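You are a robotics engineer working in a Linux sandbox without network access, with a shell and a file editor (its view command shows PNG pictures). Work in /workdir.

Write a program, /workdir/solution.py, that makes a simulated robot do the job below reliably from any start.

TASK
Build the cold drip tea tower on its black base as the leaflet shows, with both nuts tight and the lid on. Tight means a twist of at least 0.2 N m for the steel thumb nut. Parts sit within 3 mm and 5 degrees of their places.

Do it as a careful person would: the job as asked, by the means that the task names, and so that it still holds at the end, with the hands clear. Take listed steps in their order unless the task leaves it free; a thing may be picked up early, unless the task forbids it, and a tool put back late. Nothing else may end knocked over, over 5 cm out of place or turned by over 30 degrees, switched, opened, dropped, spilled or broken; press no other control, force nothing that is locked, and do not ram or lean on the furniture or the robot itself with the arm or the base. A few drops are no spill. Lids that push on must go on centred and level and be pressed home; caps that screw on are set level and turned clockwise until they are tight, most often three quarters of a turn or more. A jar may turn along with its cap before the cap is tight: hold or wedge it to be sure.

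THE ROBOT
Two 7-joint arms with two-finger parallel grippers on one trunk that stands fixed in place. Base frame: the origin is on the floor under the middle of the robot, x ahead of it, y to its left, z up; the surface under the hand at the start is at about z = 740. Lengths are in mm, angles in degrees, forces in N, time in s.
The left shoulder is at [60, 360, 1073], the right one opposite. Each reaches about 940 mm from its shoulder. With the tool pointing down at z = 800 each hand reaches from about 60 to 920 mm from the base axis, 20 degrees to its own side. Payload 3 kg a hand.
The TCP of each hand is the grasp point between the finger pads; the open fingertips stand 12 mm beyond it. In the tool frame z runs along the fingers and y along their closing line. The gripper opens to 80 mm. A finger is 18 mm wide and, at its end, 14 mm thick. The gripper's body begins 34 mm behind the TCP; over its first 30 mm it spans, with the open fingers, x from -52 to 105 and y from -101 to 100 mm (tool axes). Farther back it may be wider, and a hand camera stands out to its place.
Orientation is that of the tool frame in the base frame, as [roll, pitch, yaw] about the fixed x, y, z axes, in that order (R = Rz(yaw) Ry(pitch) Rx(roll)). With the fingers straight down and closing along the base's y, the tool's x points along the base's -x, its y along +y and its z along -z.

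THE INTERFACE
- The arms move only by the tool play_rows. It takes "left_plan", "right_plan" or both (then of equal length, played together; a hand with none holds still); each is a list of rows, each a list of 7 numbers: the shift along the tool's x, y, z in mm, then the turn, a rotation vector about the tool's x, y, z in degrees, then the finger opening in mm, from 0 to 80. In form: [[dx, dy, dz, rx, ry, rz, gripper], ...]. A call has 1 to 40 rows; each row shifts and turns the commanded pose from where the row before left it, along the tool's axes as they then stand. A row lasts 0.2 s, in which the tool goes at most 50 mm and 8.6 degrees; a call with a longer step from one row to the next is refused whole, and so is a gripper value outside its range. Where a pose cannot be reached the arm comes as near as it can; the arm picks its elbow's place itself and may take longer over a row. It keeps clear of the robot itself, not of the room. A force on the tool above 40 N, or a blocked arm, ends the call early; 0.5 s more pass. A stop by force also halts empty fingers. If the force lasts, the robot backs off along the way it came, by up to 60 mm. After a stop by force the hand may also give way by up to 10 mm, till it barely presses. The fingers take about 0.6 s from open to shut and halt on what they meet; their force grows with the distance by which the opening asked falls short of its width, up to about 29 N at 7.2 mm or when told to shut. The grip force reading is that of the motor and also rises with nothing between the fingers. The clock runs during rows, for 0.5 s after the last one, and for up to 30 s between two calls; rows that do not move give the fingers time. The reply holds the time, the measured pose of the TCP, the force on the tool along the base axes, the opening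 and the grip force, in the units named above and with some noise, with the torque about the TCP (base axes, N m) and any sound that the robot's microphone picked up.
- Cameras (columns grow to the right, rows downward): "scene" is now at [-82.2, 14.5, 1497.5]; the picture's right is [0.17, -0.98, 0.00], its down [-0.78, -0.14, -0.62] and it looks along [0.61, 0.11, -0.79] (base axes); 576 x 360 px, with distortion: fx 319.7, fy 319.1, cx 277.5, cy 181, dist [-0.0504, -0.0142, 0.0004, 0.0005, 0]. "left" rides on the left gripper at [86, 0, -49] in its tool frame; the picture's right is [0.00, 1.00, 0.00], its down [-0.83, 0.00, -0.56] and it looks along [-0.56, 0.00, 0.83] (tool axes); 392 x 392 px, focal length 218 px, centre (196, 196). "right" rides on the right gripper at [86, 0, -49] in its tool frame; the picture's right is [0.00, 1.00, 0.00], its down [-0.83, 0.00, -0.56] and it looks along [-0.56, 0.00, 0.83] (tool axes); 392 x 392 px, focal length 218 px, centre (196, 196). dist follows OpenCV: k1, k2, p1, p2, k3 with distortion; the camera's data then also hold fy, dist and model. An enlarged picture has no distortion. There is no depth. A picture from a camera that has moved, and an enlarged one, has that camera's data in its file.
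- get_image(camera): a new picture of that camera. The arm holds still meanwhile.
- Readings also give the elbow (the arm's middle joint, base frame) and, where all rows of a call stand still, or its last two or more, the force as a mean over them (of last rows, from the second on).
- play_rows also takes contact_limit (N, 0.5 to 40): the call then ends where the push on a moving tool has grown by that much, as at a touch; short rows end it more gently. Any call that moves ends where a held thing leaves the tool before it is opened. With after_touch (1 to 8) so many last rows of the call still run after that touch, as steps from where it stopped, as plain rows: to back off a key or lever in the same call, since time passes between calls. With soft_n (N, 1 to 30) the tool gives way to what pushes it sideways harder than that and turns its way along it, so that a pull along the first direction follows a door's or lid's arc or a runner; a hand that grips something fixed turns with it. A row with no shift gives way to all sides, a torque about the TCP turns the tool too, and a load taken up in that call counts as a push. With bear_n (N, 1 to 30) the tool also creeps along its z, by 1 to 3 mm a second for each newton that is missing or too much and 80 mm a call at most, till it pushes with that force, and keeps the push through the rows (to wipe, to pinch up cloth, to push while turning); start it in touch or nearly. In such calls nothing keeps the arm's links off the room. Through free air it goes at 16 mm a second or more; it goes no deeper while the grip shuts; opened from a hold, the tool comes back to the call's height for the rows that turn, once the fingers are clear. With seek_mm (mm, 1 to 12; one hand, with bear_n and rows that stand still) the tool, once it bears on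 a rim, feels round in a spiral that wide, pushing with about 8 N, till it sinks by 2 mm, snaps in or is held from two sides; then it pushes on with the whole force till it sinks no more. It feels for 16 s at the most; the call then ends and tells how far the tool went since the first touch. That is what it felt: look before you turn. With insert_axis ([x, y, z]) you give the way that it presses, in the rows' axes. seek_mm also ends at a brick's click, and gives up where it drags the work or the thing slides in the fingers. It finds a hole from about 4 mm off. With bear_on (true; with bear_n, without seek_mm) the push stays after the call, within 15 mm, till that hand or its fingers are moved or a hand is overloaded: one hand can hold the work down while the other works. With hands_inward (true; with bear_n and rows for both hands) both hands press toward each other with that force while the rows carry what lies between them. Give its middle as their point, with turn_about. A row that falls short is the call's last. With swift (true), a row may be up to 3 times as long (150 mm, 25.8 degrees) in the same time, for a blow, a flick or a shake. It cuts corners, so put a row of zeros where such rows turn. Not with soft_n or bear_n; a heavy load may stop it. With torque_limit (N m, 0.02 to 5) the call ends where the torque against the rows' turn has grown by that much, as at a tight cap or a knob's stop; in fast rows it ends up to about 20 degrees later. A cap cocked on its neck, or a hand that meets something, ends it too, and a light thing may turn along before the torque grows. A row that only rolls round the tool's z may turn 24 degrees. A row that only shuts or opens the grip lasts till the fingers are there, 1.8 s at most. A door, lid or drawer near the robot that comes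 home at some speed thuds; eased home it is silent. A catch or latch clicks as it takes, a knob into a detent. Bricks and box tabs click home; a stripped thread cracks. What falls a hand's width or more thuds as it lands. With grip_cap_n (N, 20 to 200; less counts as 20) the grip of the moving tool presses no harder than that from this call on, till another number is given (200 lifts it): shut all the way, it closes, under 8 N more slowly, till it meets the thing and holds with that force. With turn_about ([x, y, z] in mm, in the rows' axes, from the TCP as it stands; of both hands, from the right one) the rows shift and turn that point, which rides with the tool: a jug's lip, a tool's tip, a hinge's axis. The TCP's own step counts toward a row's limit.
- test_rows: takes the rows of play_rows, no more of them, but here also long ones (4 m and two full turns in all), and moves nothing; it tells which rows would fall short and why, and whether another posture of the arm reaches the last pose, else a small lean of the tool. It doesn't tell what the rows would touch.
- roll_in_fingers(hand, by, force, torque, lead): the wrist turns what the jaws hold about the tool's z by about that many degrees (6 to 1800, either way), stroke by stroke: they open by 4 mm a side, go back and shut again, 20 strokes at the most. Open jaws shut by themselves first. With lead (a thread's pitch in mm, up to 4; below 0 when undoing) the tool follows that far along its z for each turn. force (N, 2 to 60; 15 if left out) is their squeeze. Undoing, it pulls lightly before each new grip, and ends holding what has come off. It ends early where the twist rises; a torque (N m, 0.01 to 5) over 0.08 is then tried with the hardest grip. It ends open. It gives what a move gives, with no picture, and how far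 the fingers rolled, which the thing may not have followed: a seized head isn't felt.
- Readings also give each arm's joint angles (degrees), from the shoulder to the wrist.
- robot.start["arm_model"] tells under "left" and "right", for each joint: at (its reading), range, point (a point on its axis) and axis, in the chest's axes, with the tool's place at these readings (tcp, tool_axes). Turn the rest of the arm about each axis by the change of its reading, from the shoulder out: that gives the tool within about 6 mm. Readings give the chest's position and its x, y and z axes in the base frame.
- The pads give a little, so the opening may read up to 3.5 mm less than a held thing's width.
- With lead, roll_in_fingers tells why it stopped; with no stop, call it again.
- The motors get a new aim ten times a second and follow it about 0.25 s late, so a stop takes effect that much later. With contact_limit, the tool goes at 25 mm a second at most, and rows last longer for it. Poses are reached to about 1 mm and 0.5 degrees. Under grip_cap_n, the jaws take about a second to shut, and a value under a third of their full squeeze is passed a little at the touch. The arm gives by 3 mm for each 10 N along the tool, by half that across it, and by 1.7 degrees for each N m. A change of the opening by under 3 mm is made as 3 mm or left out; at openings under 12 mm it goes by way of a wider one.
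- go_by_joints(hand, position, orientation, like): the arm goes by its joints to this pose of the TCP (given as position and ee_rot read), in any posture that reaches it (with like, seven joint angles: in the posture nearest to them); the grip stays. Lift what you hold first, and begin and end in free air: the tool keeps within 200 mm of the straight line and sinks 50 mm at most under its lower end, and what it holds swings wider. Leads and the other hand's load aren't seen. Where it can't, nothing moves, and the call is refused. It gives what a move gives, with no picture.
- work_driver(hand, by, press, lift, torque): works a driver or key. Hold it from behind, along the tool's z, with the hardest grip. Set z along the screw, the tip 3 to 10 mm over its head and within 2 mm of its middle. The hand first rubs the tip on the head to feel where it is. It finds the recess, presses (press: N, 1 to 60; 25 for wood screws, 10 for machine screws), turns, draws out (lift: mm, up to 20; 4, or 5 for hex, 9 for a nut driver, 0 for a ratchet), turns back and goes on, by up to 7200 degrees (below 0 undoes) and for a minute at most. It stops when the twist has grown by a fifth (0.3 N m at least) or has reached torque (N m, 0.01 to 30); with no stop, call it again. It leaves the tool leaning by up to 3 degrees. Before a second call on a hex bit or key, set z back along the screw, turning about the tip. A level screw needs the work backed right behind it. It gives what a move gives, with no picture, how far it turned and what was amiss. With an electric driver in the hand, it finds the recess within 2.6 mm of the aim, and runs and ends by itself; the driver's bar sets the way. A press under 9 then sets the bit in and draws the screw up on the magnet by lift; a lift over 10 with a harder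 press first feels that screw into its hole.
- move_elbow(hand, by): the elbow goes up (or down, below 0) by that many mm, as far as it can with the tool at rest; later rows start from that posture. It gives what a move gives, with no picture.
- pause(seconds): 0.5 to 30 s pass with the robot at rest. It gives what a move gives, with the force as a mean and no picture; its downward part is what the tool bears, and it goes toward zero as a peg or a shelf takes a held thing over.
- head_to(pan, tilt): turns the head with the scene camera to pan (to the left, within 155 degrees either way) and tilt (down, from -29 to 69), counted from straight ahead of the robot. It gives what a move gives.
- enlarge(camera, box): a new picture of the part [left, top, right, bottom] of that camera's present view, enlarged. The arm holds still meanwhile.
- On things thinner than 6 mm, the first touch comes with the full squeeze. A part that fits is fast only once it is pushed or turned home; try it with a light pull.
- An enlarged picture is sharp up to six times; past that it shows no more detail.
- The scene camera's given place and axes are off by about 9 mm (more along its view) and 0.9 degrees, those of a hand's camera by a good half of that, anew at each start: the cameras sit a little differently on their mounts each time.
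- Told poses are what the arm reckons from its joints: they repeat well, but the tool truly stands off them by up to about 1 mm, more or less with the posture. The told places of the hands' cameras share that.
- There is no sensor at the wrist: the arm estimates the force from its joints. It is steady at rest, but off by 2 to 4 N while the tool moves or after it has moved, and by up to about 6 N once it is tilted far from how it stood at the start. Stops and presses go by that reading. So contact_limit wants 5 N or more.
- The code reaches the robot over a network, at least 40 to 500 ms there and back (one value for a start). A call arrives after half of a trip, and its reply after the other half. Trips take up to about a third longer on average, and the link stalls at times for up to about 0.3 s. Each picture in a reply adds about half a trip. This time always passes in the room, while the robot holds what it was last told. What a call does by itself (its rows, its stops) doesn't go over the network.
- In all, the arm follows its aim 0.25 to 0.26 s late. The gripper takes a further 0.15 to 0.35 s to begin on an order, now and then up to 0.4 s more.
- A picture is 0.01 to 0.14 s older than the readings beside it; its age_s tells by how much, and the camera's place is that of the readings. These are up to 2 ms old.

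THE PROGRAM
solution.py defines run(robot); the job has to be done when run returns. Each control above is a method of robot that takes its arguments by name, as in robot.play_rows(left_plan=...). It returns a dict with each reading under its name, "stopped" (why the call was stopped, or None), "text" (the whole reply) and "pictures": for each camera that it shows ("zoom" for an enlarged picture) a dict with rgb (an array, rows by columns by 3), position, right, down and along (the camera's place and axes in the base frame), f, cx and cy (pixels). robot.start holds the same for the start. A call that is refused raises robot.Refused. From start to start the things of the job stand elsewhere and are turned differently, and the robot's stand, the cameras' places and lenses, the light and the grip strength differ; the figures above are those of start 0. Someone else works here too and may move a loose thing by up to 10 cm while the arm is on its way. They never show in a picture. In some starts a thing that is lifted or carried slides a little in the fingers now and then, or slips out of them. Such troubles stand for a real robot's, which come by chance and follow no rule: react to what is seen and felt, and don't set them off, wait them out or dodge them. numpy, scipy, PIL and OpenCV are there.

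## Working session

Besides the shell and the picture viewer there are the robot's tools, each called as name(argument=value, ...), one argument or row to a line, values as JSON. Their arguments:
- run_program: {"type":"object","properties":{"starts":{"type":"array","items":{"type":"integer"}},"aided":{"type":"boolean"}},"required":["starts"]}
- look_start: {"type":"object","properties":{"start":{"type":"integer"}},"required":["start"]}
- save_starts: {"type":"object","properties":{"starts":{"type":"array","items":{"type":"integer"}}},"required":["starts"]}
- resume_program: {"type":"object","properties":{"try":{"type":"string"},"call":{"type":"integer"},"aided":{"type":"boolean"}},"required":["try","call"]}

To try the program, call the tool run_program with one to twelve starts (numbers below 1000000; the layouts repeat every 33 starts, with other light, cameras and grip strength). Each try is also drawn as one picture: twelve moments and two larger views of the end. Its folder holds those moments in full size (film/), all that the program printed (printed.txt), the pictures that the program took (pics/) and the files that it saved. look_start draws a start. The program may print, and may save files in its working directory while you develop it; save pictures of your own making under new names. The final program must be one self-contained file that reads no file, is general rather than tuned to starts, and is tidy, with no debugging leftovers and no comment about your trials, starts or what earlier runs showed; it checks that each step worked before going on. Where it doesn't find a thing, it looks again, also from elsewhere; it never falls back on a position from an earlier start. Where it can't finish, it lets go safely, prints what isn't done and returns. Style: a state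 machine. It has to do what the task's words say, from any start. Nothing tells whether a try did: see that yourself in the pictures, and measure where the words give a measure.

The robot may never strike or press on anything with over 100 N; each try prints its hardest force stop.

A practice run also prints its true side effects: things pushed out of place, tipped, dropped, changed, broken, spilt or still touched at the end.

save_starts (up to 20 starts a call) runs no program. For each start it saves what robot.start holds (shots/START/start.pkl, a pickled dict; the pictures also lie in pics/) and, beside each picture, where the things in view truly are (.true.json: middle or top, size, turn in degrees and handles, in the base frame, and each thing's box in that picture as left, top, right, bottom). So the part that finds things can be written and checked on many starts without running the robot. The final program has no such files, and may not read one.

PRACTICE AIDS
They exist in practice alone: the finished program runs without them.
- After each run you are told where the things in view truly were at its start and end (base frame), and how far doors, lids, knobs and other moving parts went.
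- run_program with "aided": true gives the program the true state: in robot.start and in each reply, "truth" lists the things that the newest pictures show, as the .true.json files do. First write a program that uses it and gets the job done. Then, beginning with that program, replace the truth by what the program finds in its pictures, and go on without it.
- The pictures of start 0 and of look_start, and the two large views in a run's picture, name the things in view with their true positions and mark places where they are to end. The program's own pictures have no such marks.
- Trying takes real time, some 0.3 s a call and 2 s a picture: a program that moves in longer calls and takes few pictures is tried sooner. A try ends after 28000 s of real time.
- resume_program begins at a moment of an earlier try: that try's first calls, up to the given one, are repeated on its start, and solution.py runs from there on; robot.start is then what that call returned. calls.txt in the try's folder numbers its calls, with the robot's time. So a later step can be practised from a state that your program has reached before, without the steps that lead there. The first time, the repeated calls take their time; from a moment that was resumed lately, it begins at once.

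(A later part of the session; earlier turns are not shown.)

View /workdir/v/a.png

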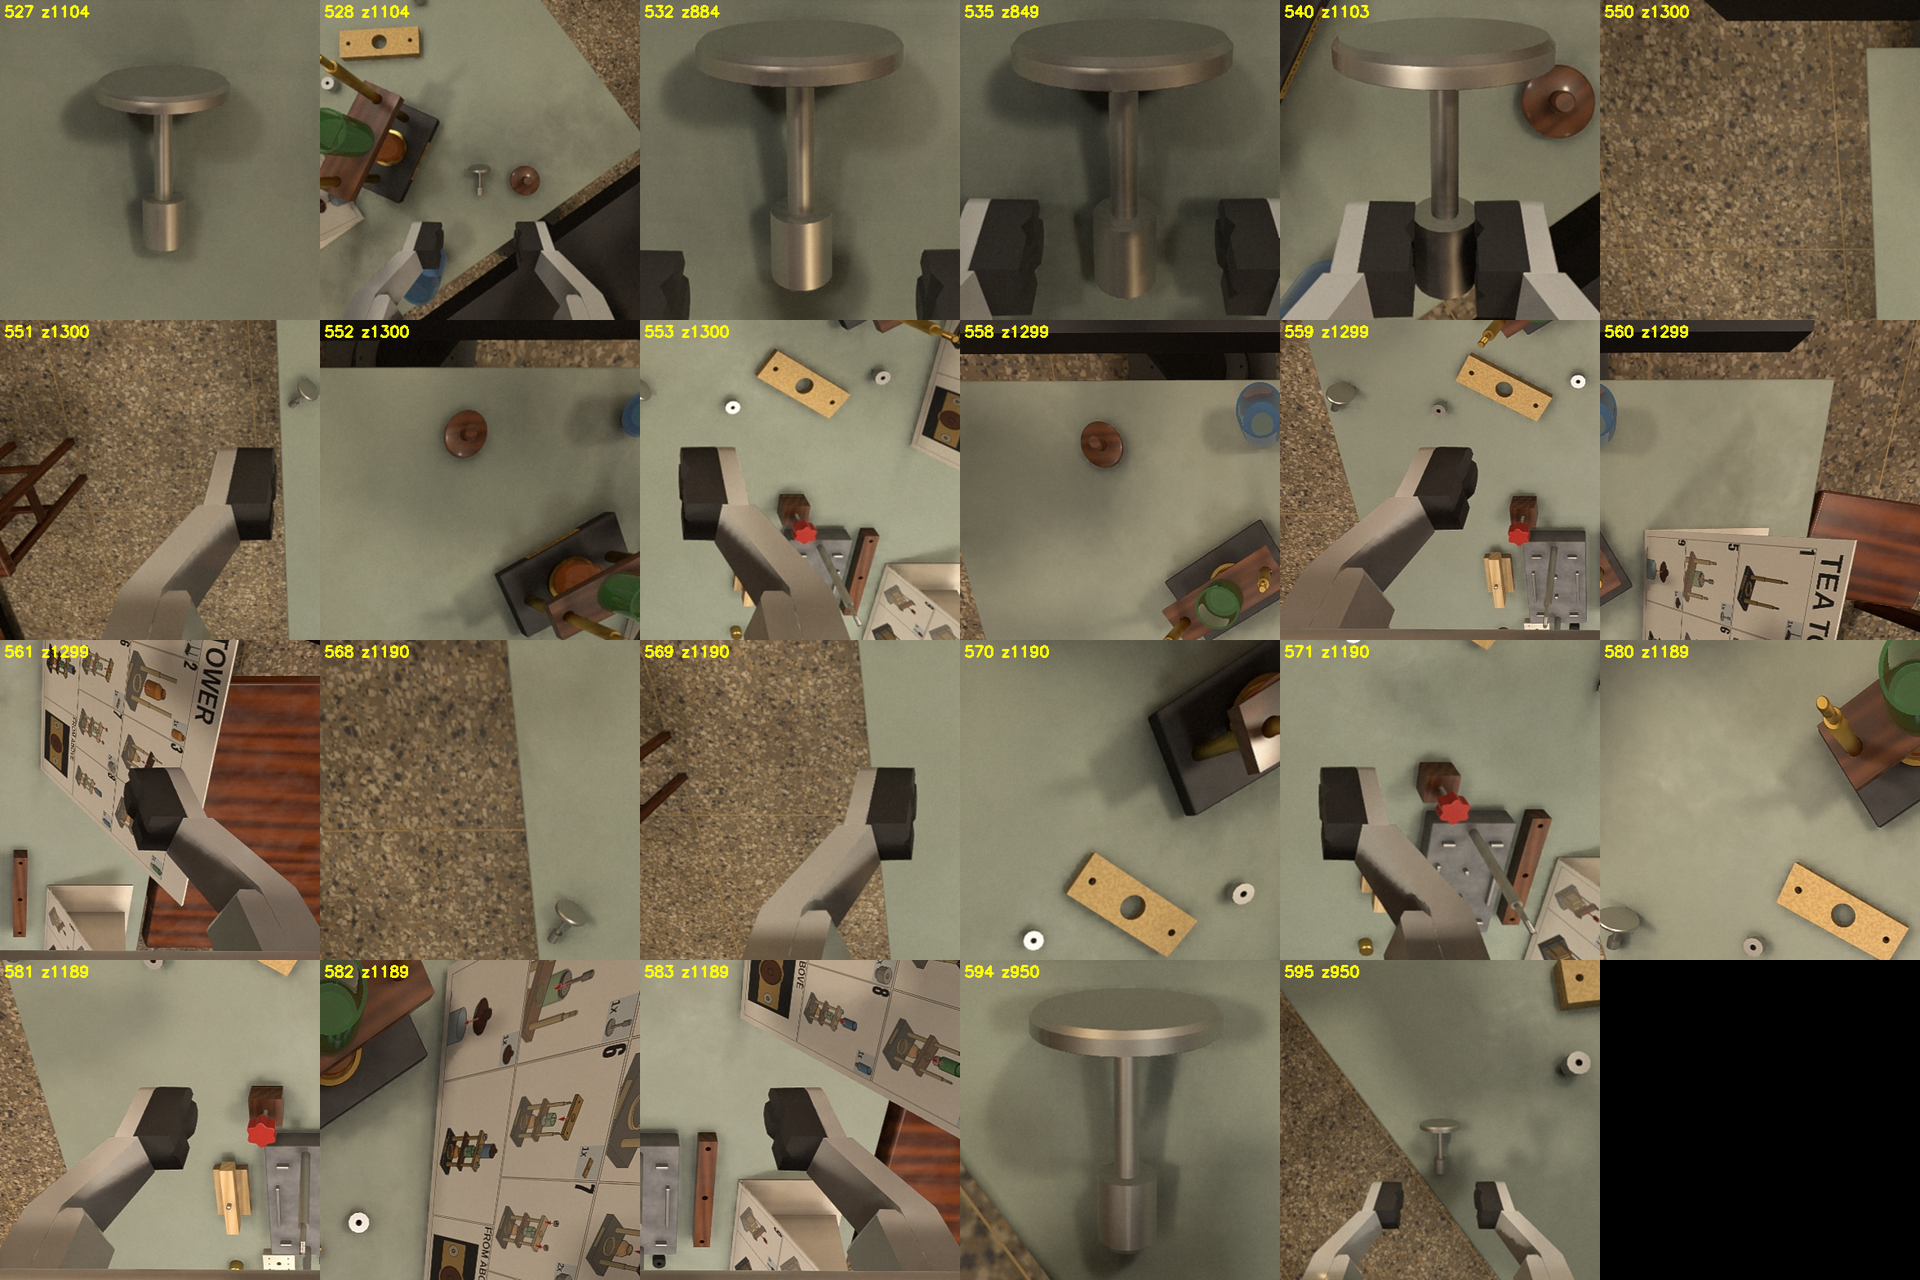

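```bash
cd /workdir && wc -l src/*.py && cat src/g_task.py
```

```text
   125 src/a_geometry.py
   355 src/b_shapes.py
   454 src/c_vision.py
   340 src/d_arm.py
   201 src/e_scene.py
   286 src/f_planner.py
   467 src/g_task.py
  2228 total
# ---------------------------------------------------------------------------------------------
# The job
# ---------------------------------------------------------------------------------------------

class State(enum.Enum):
    """Each value is the name of the Builder's method for that state."""
    PARK = "park"
    FIND_BASE = "find_base"
    CALIBRATE = "calibrate"
    SURVEY = "survey"
    CHOOSE = "choose"
    APPROACH = "approach"
    GRASP = "grasp"
    LOOK_AROUND = "look_around"
    LIFT = "lift"
    SET_DOWN = "set_down"
    CARRY = "carry"
    ALIGN = "align"
    INSERT = "insert"
    TIGHTEN = "tighten"
    SETTLE = "settle"
    RELEASE = "release"
    CHECK = "check"
    RECOVER = "recover"
    ABANDON = "abandon"
    FINISH = "finish"
    DONE = "done"


OVER_PARTS, OVER_ALL = TABLE + 100, TABLE + 285
GAP = 7.0                   # between a part and its support, for the last look
SLIDE = 4.0                 # how far the part may slide in the fingers after that look
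NUT_TORQUE, NUT_PITCH = 0.35, 1.25
WELL_PLACED, PLACED = 1.8, 3.0
MOST_TROUBLES, MOST_PICKS, MOST_REGRIPS = 9, 24, 2      # for each part
MOST_ENDINGS = 4
# Where a part is aimed, try after try, beside the measured middle of its seat.
NUDGES = ((0, 0), (0, 0), (0.9, 0), (-0.5, 0.8), (-0.5, -0.8), (-1.7, 0), (0.9, 1.5), (0.9, -1.5))
QUARTERS = [(x, y, x + 220, y + 220) for x in (0, 172) for y in (0, 172)]
# Where a hand looks at the table from: x, y outwards on its own side, z, yaw inwards, tilt.
VIEWPOINTS = ((470, 220, 1230, 0, -15), (680, 150, 1120, 0, -15), (380, 330, 1120, 60, -5),
              (640, 300, 1120, 110, -5), (420, 60, 1130, -50, -10))


class Builder:
    """The state machine: each state is a method that returns the next state."""

    def __init__(self, robot):
        self.robot, self.scene = robot, Scene()
        self.arms = [Arm(robot, "left"), Arm(robot, "right")]
        self.planner = Planner(self.scene, self.arms)
        self.steps = list(STEPS)    # those still to do
        self.count = Counter()      # of the troubles and tries with the present part
        self.arm = self.pick = None
        self.direct = False         # whether the pick takes the part straight into the tower
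        self.tight = False          # whether the present part, if a nut, has reached its torque

    def run(self):
        state = State.PARK
        while state is not State.DONE:
            try:
                state = getattr(self, state.value)()
            except (Trouble, self.robot.Refused) as trouble:
                print(f"{state.value}, {self.step.part if self.steps else 'at the end'}: {trouble}")
                state = self.after_trouble(state)
        left = ", ".join(step.part for step in self.steps)
        print(f"Not done; these are not in the tower: {left}." if left else "The tower is built.")

    def after_trouble(self, state):
        if state in (State.ABANDON, State.FINISH):
            self.count["endings"] += 1
            return State.FINISH if self.count["endings"] < MOST_ENDINGS else State.DONE
        self.count["troubles"] += 1
        if self.count["troubles"] > MOST_TROUBLES:
            return State.ABANDON
        if state in (State.APPROACH, State.GRASP, State.LOOK_AROUND):
            self.planner.failed.append(self.pick)
        return state if state in (State.PARK, State.FIND_BASE, State.CALIBRATE) else State.RECOVER

    @property
    def step(self):
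        return self.steps[0]

    @property
    def is_nut(self):
        return self.step.part.endswith("nut")

    @property
    def is_shelf(self):
        return self.step.part.endswith("shelf")

    # ----- moving and looking

    def other(self, arm):
        return self.arms[arm is self.arms[0]]

    def floor(self):
        return OVER_PARTS if "leaflet" in self.scene.places else OVER_ALL

    def stow(self, arm):
        if apart(arm.pose, arm.home)[0] > 10:
            other = self.other(arm)
            cloud = np.vstack([cloud_of(self.scene.bodies()), other.chain.cloud(other.joints)])
            arm.travel(arm.home, cloud, self.floor())

    def travel(self, arm, goal):
        self.stow(self.other(arm))
        arm.travel(goal, self.planner.cloud(arm), self.floor())

    def back_off(self, arm):
        """Takes the hand and its load up, as far as the arm can, till they are clear of what is near."""
        near = "base" in self.scene.places and self.scene.over_base(arm.pose[:3, 3], 20)
        way = (self.scene.tower_top() + 23 if near else OVER_PARTS) - lowest(arm.pose, arm.corners())
        if arm.pose[2, 3] < OVER_ALL + 60:
            arm.glide(backed(arm.aim, max(way, 25.0)), 15.0)

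    def measure_load(self, view):
        """Finds out how the part sits in the fingers, and tells whether it is seen there."""
        fit = measure_held(view, self.arm.load)
        if fit.quality < 0.6:
            self.arm.refresh()
        if fit.quality > 0.4:
            self.arm.load = Body(self.arm.load.shape, fit.pose)
        return fit.quality > 0.4

    def load_in(self, view):
        """Measures the held part, and returns it where the picture shows it."""
        if not self.measure_load(view):
            raise Trouble("the part is not seen in the fingers")
        return Body(self.arm.load.shape, view.tool @ self.arm.load.pose)

    def locate_base(self, view, held=()):
        if not self.scene.locate("base", [view], held):
            raise Trouble("the base is not where it was")

    def over_seat(self, height):
        """The tool pose that holds the part's foot at this height over its support's."""
        shape, pose = self.arm.held
        return shape.aligned(self.scene.seat(self.step, height), pose) @ inverse(self.arm.load.pose)

    def height_of(self, z):
        return z - self.scene.places[self.step.support][2, 3]

    def foot_height(self):
        return self.height_of(self.arm.held.pose[2, 3])

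    def rest_height(self):
        """The lowest height to which the fingers can take the part's foot."""
        fingertips = self.height_of(lowest(self.arm.pose, finger_shape(0).corners))
        return max(self.step.seat, self.foot_height() - fingertips + self.step.rim + 1.2)

    # ----- getting ready

    def park(self):
        for arm in self.arms:
            arm.rise(max(0.0, OVER_ALL + 40 - arm.pose[2, 3]))
        for arm in self.arms:
            self.stow(arm)
        return State.FIND_BASE

    def find_base(self):
        camera = Camera()
        for pan, tilt in ((0, 50), (20, 45), (-20, 55)):
            self.robot.head_to(pan=pan, tilt=tilt)
            view = View(self.robot.get_image(camera="scene")["pictures"]["scene"], camera)
            for fit in Chart([view], [], cell=4.0).candidates(SHAPES["base"], 1):
                if fit.quality > 0.5:
                    self.scene.places["base"] = fit.pose
                    return State.CALIBRATE
        raise Trouble("the base is not seen")

    def calibrate(self):
        """Each hand's camera finds its own mount from pictures of the base."""
        for arm in self.arms:
            sightings, base, arm.camera.mount = [], self.scene.places["base"], np.eye(4)
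            for pose in self.planner.views_of_base(arm):
                self.travel(arm, pose)
                if not sightings:
                    chart = Chart([arm.look()], [], base[:2, 3] - 280, base[:2, 3] + 280)
                    base = next((fit.pose for fit in chart.candidates(SHAPES["base"], 1)), base)
                view = arm.look(arm.frame_around(apply(base, ROUGH_BASE.corners * 1.15)))
                fit, sighting = sight_base(view, base, 25.0)
                if fit.quality > 0.6:
                    sightings.append(sighting)
                    base, miss = calibrate(arm.camera, sightings, base)
                    self.scene.places["base"] = base
            if len(sightings) < 4 or miss > 1.0:
                raise Trouble(f"the {arm.side} camera's pictures of the base do not agree")
        return State.SURVEY

    def survey(self):
        """Looks over the table, from one place after another, till every thing is found."""
        scene, part, views = self.scene, self.step.part, []
        for index, (x, y, z, yaw, tilt) in enumerate(VIEWPOINTS):
            for arm in self.arms[::-1]:
                self.travel(arm, tool_pose((x, y * arm.outwards, z), -yaw * arm.outwards, tilt))
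                views += [arm.look(box) for box in QUARTERS]
            # Fallen parts are harder to make out, so they are judged from more sides.
            if index >= scene.disturbed and scene.find_all(self.step, views):
                break
        for name in ("leaflet", part):
            if name not in scene.places:
                scene.mistakes.clear()
                raise Trouble(f"the {name} is not seen")
        return State.CHOOSE

    # ----- taking a part

    def choose(self):
        if self.step.part not in self.scene.places:
            return State.SURVEY
        self.count["picks"] += 1
        if self.count["picks"] > MOST_PICKS:
            return State.ABANDON
        self.pick, self.direct = self.planner.choose(self.step)
        self.arm = self.pick.arm
        return State.APPROACH

    def approach(self):
        """Comes over the part and looks whether it and its neighbours are as they were."""
        arm, scene = self.arm, self.scene
        planned = dict(scene.places)
        arm.set_fingers(self.pick.grip.opening)
        self.travel(arm, backed(self.pick.pose, self.pick.lift))
        if not self.sight_part(scene.disturbed):
            return State.LOOK_AROUND
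        scene.review([arm.look()])
        return State.GRASP if self.follow_part(planned) else State.CHOOSE

    def sight_part(self, may_have_fallen):
        """Measures the part from close by, and tells whether it is there."""
        name, scene = self.step.part, self.scene
        views = [self.arm.look_at(scene.body(name))]
        if not shown(views, scene.body(name), scene.bodies(name), 0.25):
            return True
        if may_have_fallen and not scene.in_seat(self.step, scene.places[name]):
            return scene.inspect(name, views)
        return scene.confirm(name, views)

    def follow_part(self, planned):
        """Moves the pick along with the part, and tells whether things are still much as planned."""
        before, now = planned[self.step.part], self.scene.places[self.step.part]
        turns = self.is_shelf or posture(now) == 1 or posture(now) != posture(before)
        change = now @ inverse(before) if turns else frame((now - before)[:3, 3])
        self.pick = self.pick._replace(pose=change @ self.pick.pose)
        moved = max(apart(pose, self.scene.places[name])[0] for name, pose in planned.items())
        return max(moved, apart(change, np.eye(4))[1]) < 8

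    def grasp(self):
        """Goes down to the part, with a look at it half way and one at the end, and shuts the fingers."""
        name, arm, scene = self.step.part, self.arm, self.scene
        arm.go(backed(self.pick.pose, self.pick.lift))
        up = way_out(self.pick.pose)
        for way, pace in ((35.0, 5.0), (0.0, 2.5)):
            if arm.lower([((arm.pose - self.pick.pose)[:3, 3] @ up - way, pace)], up=up):
                raise Trouble("the hand met something on its way to the part")
            planned = dict(scene.places)
            there = self.sight_part(scene.disturbed and way > 0)
            if not (there and self.follow_part(planned)):
                arm.go(backed(arm.aim, self.pick.lift - way), 25.0)
                return State.CHOOSE if there else State.LOOK_AROUND
            arm.steer(backed(self.pick.pose, way), tolerance=0.7, tries=2)
        # The fingers will centre the part between them, and leave it as it is in the other two ways.
        pose = SHAPES[name].aligned(scene.places[name], self.pick.pose)
        planned, found = inverse(self.pick.pose) @ pose, inverse(arm.pose) @ pose
        load = Body(SHAPES[name], shifted(planned, (found - planned)[:3, 3] * [1, 0, 1]))
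        if not arm.take(load, self.pick.grip.width):
            raise Trouble("the fingers did not shut on the part")
        del scene.places[name]
        scene.mistakes.clear()
        self.count["nudges"] = self.count["setbacks"] = 0
        return State.LIFT

    def look_around(self):
        """The part is not under the hand; it may have been moved."""
        name, scene = self.step.part, self.scene
        middle = apply(scene.places.pop(name), SHAPES[name].middle)
        scene.mistakes.append(middle)
        if not scene.find(name, [self.arm.look()], middle, scene.disturbed):
            raise Trouble("the part is not where it was")
        return State.CHOOSE

    def lift(self):
        """Lifts the part; one that has been taken again in its seat stays in there."""
        step, arm = self.step, self.arm
        if self.direct and self.scene.in_seat(step, arm.held.pose):
            if self.is_nut:
                return State.TIGHTEN
            arm.rise(2.0)
            self.load_in(arm.look_at(arm.held))
            return State.INSERT
        arm.go(backed(arm.aim, self.pick.lift), 25.0)
        return State.CARRY if self.direct else State.SET_DOWN

    def set_down(self):
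        """Puts the part on a free spot from which it can be taken anew."""
        step, arm, opening = self.step, self.arm, self.pick.grip.opening
        self.measure_load(arm.look_at(arm.held))
        rest = self.planner.relay(step, arm, arm.load, opening, self.planner.seaters(step))
        if rest is None:
            raise Trouble("there is no free spot for the part")
        letting_go = rest.tool @ arm.load.pose
        self.travel(arm, backed(rest.tool, rest.lift))
        view = arm.look()
        doubt = 5 if self.measure_load(view) else 25
        self.scene.review([view], [arm.held])
        if overlap(Body(arm.load.shape, rest.pose), self.scene.bodies()) > -12:
            raise Trouble("the spot for the part is no longer free")
        goal, fingers = letting_go @ inverse(arm.load.pose), finger_shape(round(opening)).corners
        goal = shifted(goal, max(0.0, TABLE + 1.5 - lowest(goal, fingers)) * UP)
        arm.go(backed(goal, rest.lift))
        spare = min(4.0, lowest(goal, fingers) - TABLE - 1.5)
        arm.lower([(rest.lift - 1 - doubt, 5.0), (1 + doubt + spare, 0.8)], up=way_out(goal))
        if arm.pose[2, 3] > goal[2, 3] + doubt:
            raise Trouble("the part met something over the table")
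        self.scene.places[step.part] = rest.pose
        arm.let_go(opening)
        arm.go(backed(arm.aim, rest.lift), 25.0)
        return State.CHOOSE

    # ----- putting it into the tower

    def carry(self):
        """Brings the part over the tower and measures both."""
        step, arm, seat = self.step, self.arm, self.scene.seat(self.step)
        seated, merit = self.planner.seating(arm, step, inverse(arm.load.pose), self.pick.grip.width + 6)
        if not np.isfinite(merit) or not workable(seated):
            return State.SET_DOWN
        over = shifted(seated, (self.scene.tower_top() + 25 - seat[2, 3]) * UP)
        if self.is_shelf:
            # It would hide the posts, so it is held aside: away from the hand, or towards the arm.
            side = (seat - seated)[:3, 3] + (arm.chain.shoulder - seat[:3, 3]) / 100
            over = shifted(over, 77 * np.sign(side @ seat[:3, 1]) * seat[:3, 1])
        self.travel(arm, over)
        view = arm.look()
        self.locate_base(view, [self.load_in(view)])
        return State.ALIGN

    def align(self):
        """Holds the part just over its seat, looks at both, and steers the one over the other."""
        step, arm, scene = self.step, self.arm, self.scene
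        if self.foot_height() > step.entry + GAP + 3:
            arm.go(self.over_seat(max(step.entry + GAP, self.height_of(scene.tower_top() + 12))), 15.0)
            if arm.lower([(self.foot_height() - step.entry - GAP, 4.0)]):
                raise Trouble("the part met something over its place")
        corners = arm.load.shape.corners
        around = [apply(arm.held.pose, corners * [1.3, 1.3, 0.8]),
                  apply(scene.seat(step, step.entry - 8), corners * [1.3, 1.3, 0])]
        view = arm.look(arm.frame_around(np.vstack(around)))
        held = [self.load_in(view)]
        if not self.is_shelf and not scene.adjust(step.support, [view], held):
            self.locate_base(arm.look(), held)
        goal = shifted(self.over_seat(step.entry + GAP - 3), (*NUDGES[self.count["nudges"]], 0))
        if apart(arm.pose, goal)[0] > 12:
            raise Trouble("the part and its seat are far apart")
        arm.steer(goal, arm.load.pose[:3, 3])
        return State.INSERT

    def insert(self):
        """Lowers the part into its seat; if it catches, lifts it for another try."""
        step, arm, height = self.step, self.arm, self.foot_height()
        if self.is_nut:
            arm.lower([(height - step.seat, 0.7)])
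            if self.foot_height() < step.entry - 1.2:
                return State.TIGHTEN
        else:
            inside, nearly = min(height, step.entry - 3), self.rest_height() + 2
            caught = arm.lower([(height - inside, 0.8), (inside - nearly, max(1.0, (inside - nearly) / 30))])
            home = self.rest_height() + SLIDE
            if caught and self.is_shelf and home < self.foot_height() < step.entry - 2:
                arm.feel_in()
            if self.foot_height() < home:
                return State.SETTLE
        self.count["nudges"] += 1
        if self.count["nudges"] >= len(NUDGES):
            self.count["nudges"] = 0
            raise Trouble("the part does not go in")
        arm.rise(step.entry + GAP - self.foot_height(), 6.0)
        return State.ALIGN

    def tighten(self):
        step, arm = self.step, self.arm
        self.scene.places[step.part] = self.scene.seat(step)
        deepest = arm.pose[2, 3] - (self.foot_height() - step.seat) - 2.5
        for _ in range(5):
            self.tight = arm.screw(NUT_TORQUE, NUT_PITCH)
            if arm.stopped or arm.pose[2, 3] < deepest:
                break
        return State.RELEASE

    def settle(self):
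        """Uses the seat's play to bring the part nearer to the tower's middle, and presses it home."""
        step, arm, rest = self.step, self.arm, self.rest_height()
        inwards = self.scene.place(step) - self.scene.seat(step)[:3, 3]
        arm.steer(shifted(self.over_seat(rest + 2), inwards / 2), arm.load.pose[:3, 3], tries=3)
        arm.lower([(self.foot_height() - rest + step.press / 2 * (rest <= step.seat), 0.6)], step.press)
        if self.foot_height() > rest + SLIDE:
            raise Trouble("the part does not go home")
        return State.RELEASE

    def release(self):
        step, arm = self.step, self.arm
        self.scene.places[step.part] = self.scene.seat(step)
        arm.let_go(self.pick.grip.width + (16 if step.rim else 6))
        arm.rise(max(45.0, self.scene.tower_top() + 35 - arm.pose[2, 3]), 15.0)
        if self.is_nut:
            arm.unwind()
        return State.CHECK

    def check(self):
        """Measures the part against the tower; one that sits badly or is not tight is taken again."""
        step, arm, scene = self.step, self.arm, self.scene
        self.locate_base(arm.look_at(*scene.tower()))
        if not scene.find_in_tower(step, [arm.look_at(scene.body(step.part))]):
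            raise Trouble("the part is not seen in its place")
        pose = scene.places[step.part]
        allowed = WELL_PLACED if self.count["regrips"] < MOST_REGRIPS else PLACED
        off = (pose[:3, 3] - scene.place(step)) * (UP if self.is_nut else 1)    # a thread centres its nut
        if length(off) > allowed or lean(pose) > 3 or self.is_nut and not self.tight:
            self.count["regrips"] += 1
            return State.CHOOSE
        scene.built.append(step.part)
        del self.steps[0]
        self.count, self.tight, self.planner.failed = Counter(), False, []
        return State.CHOOSE if self.steps else State.FINISH

    # ----- after a trouble, and at the end

    def recover(self):
        """Backs off; a part that is still held is tried again, any other is looked for anew."""
        step, arm, scene = self.step, self.arm, self.scene
        if arm is None:
            return State.SURVEY
        arm.refresh()
        if not arm.load:
            arm.set_fingers(max(arm.opening, self.pick.grip.width + 6))
        self.back_off(arm)
        if arm.load:
            self.count["setbacks"] += 1
            return State.CARRY if self.direct and self.count["setbacks"] == 1 else State.SET_DOWN
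        scene.disturbed = True
        scene.places.pop(step.part, None)
        if scene.over_base(arm.pose[:3, 3]):
            if scene.find_in_tower(step, [arm.look_at(Body(SHAPES[step.part], scene.seat(step)))]):
                return State.CHECK
        return State.SURVEY

    def abandon(self):
        """Gives the job up; a part that is still held is put on the table."""
        if self.arm and self.arm.load:
            self.back_off(self.arm)
            self.set_down()
        return State.FINISH

    def finish(self):
        for arm in self.arms:
            if arm.load:
                arm.lower([(lowest(arm.pose, arm.corners()) - TABLE + 3, 3.0)])
                arm.let_go(arm.width + 10)
            self.back_off(arm)
        for arm in self.arms:
            self.stow(arm)
        return State.DONE


def run(robot):
    Builder(robot).run()
```

```bash
cd /workdir && cat src/f_planner.py
```

```text
# ---------------------------------------------------------------------------------------------
# Grips, and the choice among them
# ---------------------------------------------------------------------------------------------

# pose is the tool's in the part's frame; seats tells whether the part can go into the tower so.
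# Slanted fingers may stay short of that pose, and take a far part with their tips.
# A rough grip is not square to the part, which may turn as the fingers shut.
Grip = namedtuple("Grip", "pose width opening cost seats short rough", defaults=(False, 0.0, False))
# lift is the way from the pose back to where the hand is free.
Pick = namedtuple("Pick", "arm grip pose lift merit")
# tool is the tool's pose for letting go of a part, and pose the part's after that.
Rest = namedtuple("Rest", "tool pose lift useful")

HOVER = 100.0
MOST_TILT = 51.0
TIP_GAP = 2.5               # between the fingertips and what a part rests on


def far_grips(pose, width, opening):
    return [Grip(pose, width, opening, 8 + short, short=short) for short in (6, 12, 17, 21)
            if short < 11 + width / 5]


def round_grips(height, slanted_height, width, opening):
    """Grips on a standing round part; slanted ones reach farther."""
    grips = [Grip(tool_pose((0, 0, height), 0), width, opening, 0, True)]
    for tilt in (-15, 15, -22, 22, -30, 30, -38, 38, -45, 45):
        grips.append(Grip(tool_pose((0, 0, slanted_height), 0, tilt), width, opening, abs(tilt) / 6))
    grips.append(Grip(tool_pose((0, 0, slanted_height), 0, -22), width, opening, 14, short=6))
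    return grips + far_grips(tool_pose((0, 0, slanted_height), 0, -47), width, opening)


def shelf_grips(hole, low):
    """Grips on a shelf.  If it sits low, the hand passes the posts only with a finger in its hole."""
    inner = np.sqrt(hole ** 2 - 9 ** 2)
    grips = [Grip(tool_pose((0, y, 14.5), 0), 29 - inner, 43 - inner, 20 * (not low), True)
             for y in (-(29 + inner) / 2, (29 + inner) / 2)]
    for x, tilt in itertools.product((0, -30, 30, -60, 60), (0, -18, 18, -33, 33)):
        cost = abs(tilt) / 6 + abs(x) / 15
        grips.append(Grip(tool_pose((x, 0, 15 + 2 * bool(tilt)), 0, tilt), 58, 80, cost, not (low or cost)))
    for tilt in (0, -12, 12, -22, 22):
        inner = np.sqrt(hole ** 2 - (9 + abs(tilt) / 14) ** 2)
        pose = tool_pose(((82 + inner) / 2, -tilt / 12, 16.5), 90, tilt)
        grips.append(Grip(pose, 82 - inner, 80, 8 + abs(tilt) / 3))
    return grips


STANDING_GRIPS = {
    "flask": round_grips(48, 46, 56, 76),
    "dark shelf": shelf_grips(19, low=True),
    "green glass": round_grips(64, 70, 52, 76),
    "sieve": round_grips(57, 53, 14, 40),
    "pale shelf": shelf_grips(16, low=False),
    "first nut": round_grips(16, 17, 25, 48),
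    "second nut": round_grips(16, 17, 25, 48),
    "blue glass": round_grips(80, 86, 58, 80),
    "lid": round_grips(28, 29, 18, 44),
}
# For fallen parts: the grip's height on the axis where the fingers lean against it by 45, 90
# and 135 degrees, the width there, and the opening.
FALLEN_GRIPS = {
    "flask": ((44, 28, 16), 56, 76),
    "green glass": ((64, 50, 28), 52, 74),
    "sieve": ((49, 49, 49), 14, 40),
    "first nut": ((15, 10, 6), 25, 48),
    "second nut": ((15, 10, 6), 25, 48),
    "blue glass": ((82, 55, 29), 58, 80),
    "lid": ((10, 10, 8), 59, 80),
}


def grips_for(name, pose):
    if not posture(pose):
        return STANDING_GRIPS[name]
    (heights, width, opening), grips = FALLEN_GRIPS[name], []
    for slant, side in itertools.product((0, -15, 15, -30, 30, -38, 38, -45, 45, -50, 50), (-1, 1)):
        tilt = wrapped(side * (lean(pose) + slant))
        tool = tool_pose((0, 0, np.interp(abs(tilt), (45, 90, 135), heights)), 0, tilt)
        grips.append(Grip(tool, width, opening, abs(slant) / 6))
        grips += far_grips(tool, width, opening)[:3] if abs(slant) == 45 else []
    return grips


def rough_grips(name, pose):
    """Grips from any side on a part that lies; they only serve to bring it to a better spot."""
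    shape, grips = SHAPES[name], []
    middle = apply(pose, shape.middle)
    for yaw, tilt in itertools.product(range(0, 360, 15), (0, -25, 25, 45)) if posture(pose) == 1 else ():
        tool = inverse(pose) @ tool_pose(middle, yaw, tilt)
        local = apply(inverse(tool), shape.corners)
        low, high = local[:, 1].min(), local[:, 1].max()
        if high - low < 75:
            tool = tool @ frame((0, (low + high) / 2, 0))
            grips += [Grip(tool, high - low, min(80, high - low + 14), abs(tilt) / 6 + short, False, short, True)
                      for short in (0, 12)[:1 + (tilt == 45)]]
    return grips


def workable(tools):
    """Which of the tool poses point down enough, with a closing line that is level enough."""
    return (tools[..., 2, 2] < -np.cos(np.radians(MOST_TILT))) & (abs(tools[..., 2, 1]) < 0.45)


def ways_to_rest(shape, grip_pose, opening):
    """For a part held so: pairs of the tool's pose at letting go and the part's, most upright first.

    They are counted from a point of the table.  The part may be let go a little tipped.
    """
    ways = []
    for rest in shape.leans:
        for share, side in itertools.product((0, 0.5, -0.5, 1, -1), (1, -1) if 0 < rest < 180 else (1,)):
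            tool = shape.resting(side * rest + share * shape.steady) @ grip_pose
            short = max(0.0, 1.5 - lowest(tool, finger_shape(round(opening)).corners))
            if workable(tool) and short < 4 and lowest(tool, PALM.corners) + short > 3.5:
                ways.append((shifted(tool, short * UP), shape.resting(side * rest)))
            if not shape.steady:
                break
    return ways


def way_back(pick, load):
    """The way to rest in which a part lies as it did before it was picked."""
    pose = pick.pose @ load.pose
    back = inverse(frame((*apply(pose, load.shape.middle)[:2], lowest(pose, load.shape.corners))))
    return back @ pick.pose, back @ pose


def best_pose(arm, poses, cloud, opening, lift):
    """Of some tool poses that are come at from above, the index of the roomiest, and its merit."""
    ways = np.linspace(0, lift, int(lift / 35) + 2)
    joints, ease = arm.chain.solve(backed(poses[:, None], ways).reshape(-1, 4, 4))
    joints, ease = joints.reshape(len(poses), -1, 7), ease.reshape(len(poses), -1).min(1)

    def merit_of(index, count):
        gap = arm.chain.gaps(joints[index, :count], cloud, opening).min() if ease[index] >= 0 else 0.0
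        return 12 * np.log(min(gap, 40) / 3) + 6 * np.log(min(ease[index] + 1, 40)) if gap > 2.5 else -np.inf

    # The whole way down is checked only for those that are best at its end.
    merits, checked = [merit_of(index, 1) for index in range(len(poses))], set()
    while (best := int(np.argmax(merits))) not in checked:
        merits[best] = merit_of(best, len(ways))
        checked.add(best)
    return best, merits[best]


# The wrist's twist, the hand's height, and the direction in which the camera then sees the base.
BASE_VIEWS = ((0, 1130, 0, 0), (-70, 1070, 0.5, -0.3), (-30, 1070, -0.5, -0.3), (30, 1050, 0, -0.45),
              (90, 1070, 0.5, -0.3), (125, 1070, -0.5, -0.3))


class Planner:
    """Chooses hands, grips and places."""

    def __init__(self, scene, arms):
        self.scene, self.arms = scene, arms
        self.failed = []            # the picks with which the next part could not be taken

    def cloud(self, arm, *left_out):
        """What that arm has to keep clear of while the other is stowed."""
        return np.vstack([cloud_of(self.scene.bodies(*left_out))]
                         + [other.stowed for other in self.arms if other is not arm])

    def cloud_at_seat(self, arm, step):
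        return self.cloud(arm, step.part, *[step.support] * bool(step.rim))

    def lift(self, point):
        """How far the hand has to rise from a part that rests at the point till it is free."""
        return max(HOVER, (self.scene.tower_top() + 30 - point[2]) * self.scene.over_base(point, 125))

    def views_of_base(self, arm):
        """Tool poses that show the base from several sides and distances."""
        middle, cloud, found = self.scene.places["base"][:3, 3] + 105 * UP, self.cloud(arm), []
        outwards = bearing(middle - arm.chain.shoulder)
        for twist, height, aside, down in BASE_VIEWS:
            for share, tilt in itertools.product((1.0, 0.75, 0.5), (0, 10, 20)):
                pose = tool_pose((0, 0, height), outwards + share * twist * arm.chain.sense, tilt)
                camera = pose @ CAMERA_MOUNT
                ray, way = camera[:3, :3] @ [aside * arm.chain.sense, down, 1], middle - camera[:3, 3]
                pose = shifted(pose, way - ray * way[2] / ray[2])
                joints, ease = arm.chain.solve(pose[None])
                if ease[0] > 8 and arm.chain.gaps(joints, cloud, 80)[0] > ROOM:
                    found.append(pose)
                    break
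        return found

    def seating(self, arm, step, grip_pose, opening):
        """The best tool pose that seats the part held so, and its merit."""
        seat = self.scene.seat(step)
        poses = seat @ SHAPES[step.part].spins @ grip_pose
        lift = self.scene.tower_top() + 30 - seat[2, 3]
        index, merit = best_pose(arm, poses, self.cloud_at_seat(arm, step), opening, lift)
        return poses[index], merit

    def seaters(self, step):
        """The pairs of arm and grip that can seat the part, each with its merit."""
        merits = [(arm, grip, self.seating(arm, step, grip.pose, grip.width + 6)[1])
                  for arm in self.arms for grip in STANDING_GRIPS[step.part] if grip.seats]
        return [entry for entry in merits if np.isfinite(entry[2])]

    def picks(self, step, pose, choices):
        """The ways to take the part at that pose, best first; a choice is an arm, a grip and a merit."""
        shape, found = SHAPES[step.part], []
        level = lowest(pose, shape.corners)
        lift = self.lift(np.r_[pose[:2, 3], level])
        if step.rim and self.scene.in_seat(step, pose):
            level = self.scene.seat(step, step.rim)[2, 3] - TIP_GAP / 2
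            clouds = {arm: self.cloud_at_seat(arm, step) for arm in self.arms}
        else:
            clouds = {arm: self.cloud(arm, step.part) for arm in self.arms}
        for arm, grip, bonus in choices:
            tools = pose @ shape.spins @ grip.pose
            tools = shifted(tools, -grip.short * unit(tools[:, :3, 2] * [1, 1, 0]))
            deep = np.maximum(0, level + TIP_GAP - lowest(tools, finger_shape(round(grip.opening)).corners))
            tools = backed(tools, deep / way_out(tools)[:, 2].clip(0.1))[workable(tools) & (deep < 10)]
            for failed in (pick.pose for pick in self.failed if pick.arm is arm):
                tools, bonus = tools[abs((tools - failed) * [40, 40, 40, 1]).max((1, 2)) > 15], bonus - 15
            if len(tools):
                index, merit = best_pose(arm, tools, clouds[arm], grip.opening, lift)
                merit += bonus - grip.cost - 20 * abs(tools[index, 2, 1])
                found += [Pick(arm, grip, tools[index], lift, merit)] if np.isfinite(merit) else []
        return sorted(found, key=lambda pick: -pick.merit)

    def useful_picks(self, step, pose, seaters):
        """The picks that get a standing part into the tower, or a fallen one more upright."""
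        if not posture(pose):
            return self.picks(step, pose, seaters)
        choices = []
        for grip in grips_for(step.part, pose):
            ways = ways_to_rest(SHAPES[step.part], grip.pose, grip.opening)
            if ways and posture(ways[0][1]) < posture(pose):
                choices += [(arm, grip, 0.0) for arm in self.arms]
        return self.picks(step, pose, choices)

    def spots(self, name):
        """Poses on the table with room around them for the part, the best first."""
        shape, cloud = SHAPES[name], cloud_of(self.scene.bodies(name))
        level, found = np.column_stack([cloud[:, :2], np.full(len(cloud), TABLE + 5)]), []
        yaws = np.arange(0, 180, 30) if shape.symmetry == 180 else [0]
        for x, y, yaw in grid(np.arange(280, 820, 35), np.arange(-420, 420, 35), yaws):
            pose = frame((x, y, TABLE), yaw)
            room = length(level - pose[:3, 3]).min() - shape.radius
            if shape.symmetry == 180 and -55 < room < 70:
                room = shape.distance(apply(inverse(pose), level)).min()
            if room > 22 and self.scene.on_table((x, y), 90):
                found.append((apart(pose, self.scene.places["base"])[0] / 10 - min(room, 70), pose))
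        return [pose for _, pose in sorted(found, key=lambda entry: entry[0])]

    def relay(self, step, pick, load, seaters):
        """Where to set a held part down, as upright as can be, so that it can go on from there."""
        arm, opening, spots = pick.arm, pick.grip.opening, self.spots(step.part)[:90]
        cloud, best, most = self.cloud(arm, step.part), None, -np.inf
        ways = ways_to_rest(load.shape, inverse(load.pose), opening)
        for tool, resting in [way_back(pick, load)] if pick.grip.rough else ways:
            good = tried = 0
            for spot in spots:
                placings, lift = spot @ load.shape.spins, self.lift(spot[:3, 3])
                index, merit = best_pose(arm, placings @ tool, cloud, opening, lift)
                if np.isfinite(merit):
                    onward = self.useful_picks(step, placings[index] @ resting, seaters)
                    good, tried = good + bool(onward), tried + 1
                    merit += onward[0].merit - good if onward else -1000
                    rest = Rest(placings[index] @ tool, placings[index] @ resting, lift, bool(onward))
                    best, most = (rest, merit) if merit > most else (best, most)
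                if good == 8 or tried == 24:
                    break
            if good:
                break
        return best

    def choose(self, step):
        """How to take the part, and whether it can go straight into the tower."""
        shape, pose, seaters = *self.scene.body(step.part), self.seaters(step)
        if not seaters:
            raise Trouble("neither hand has room to put the part into the tower")
        useful = self.useful_picks(step, pose, seaters)
        if useful and not posture(pose):
            return useful[0], True
        for grips in (None, grips_for, rough_grips):
            choices = grips and itertools.product(self.arms, grips(step.part, pose), [0.0])
            for pick in (self.picks(step, pose, choices) if grips else useful)[:6]:
                load = Body(shape, inverse(pick.pose) @ shape.aligned(pose, pick.pose))
                rest = self.relay(step, pick, load, seaters)
                if rest and rest.useful and posture(rest.pose) < posture(pose) + bool(grips):
                    return pick, False
        self.failed.clear()
        raise Trouble("neither hand can get at the part")
```

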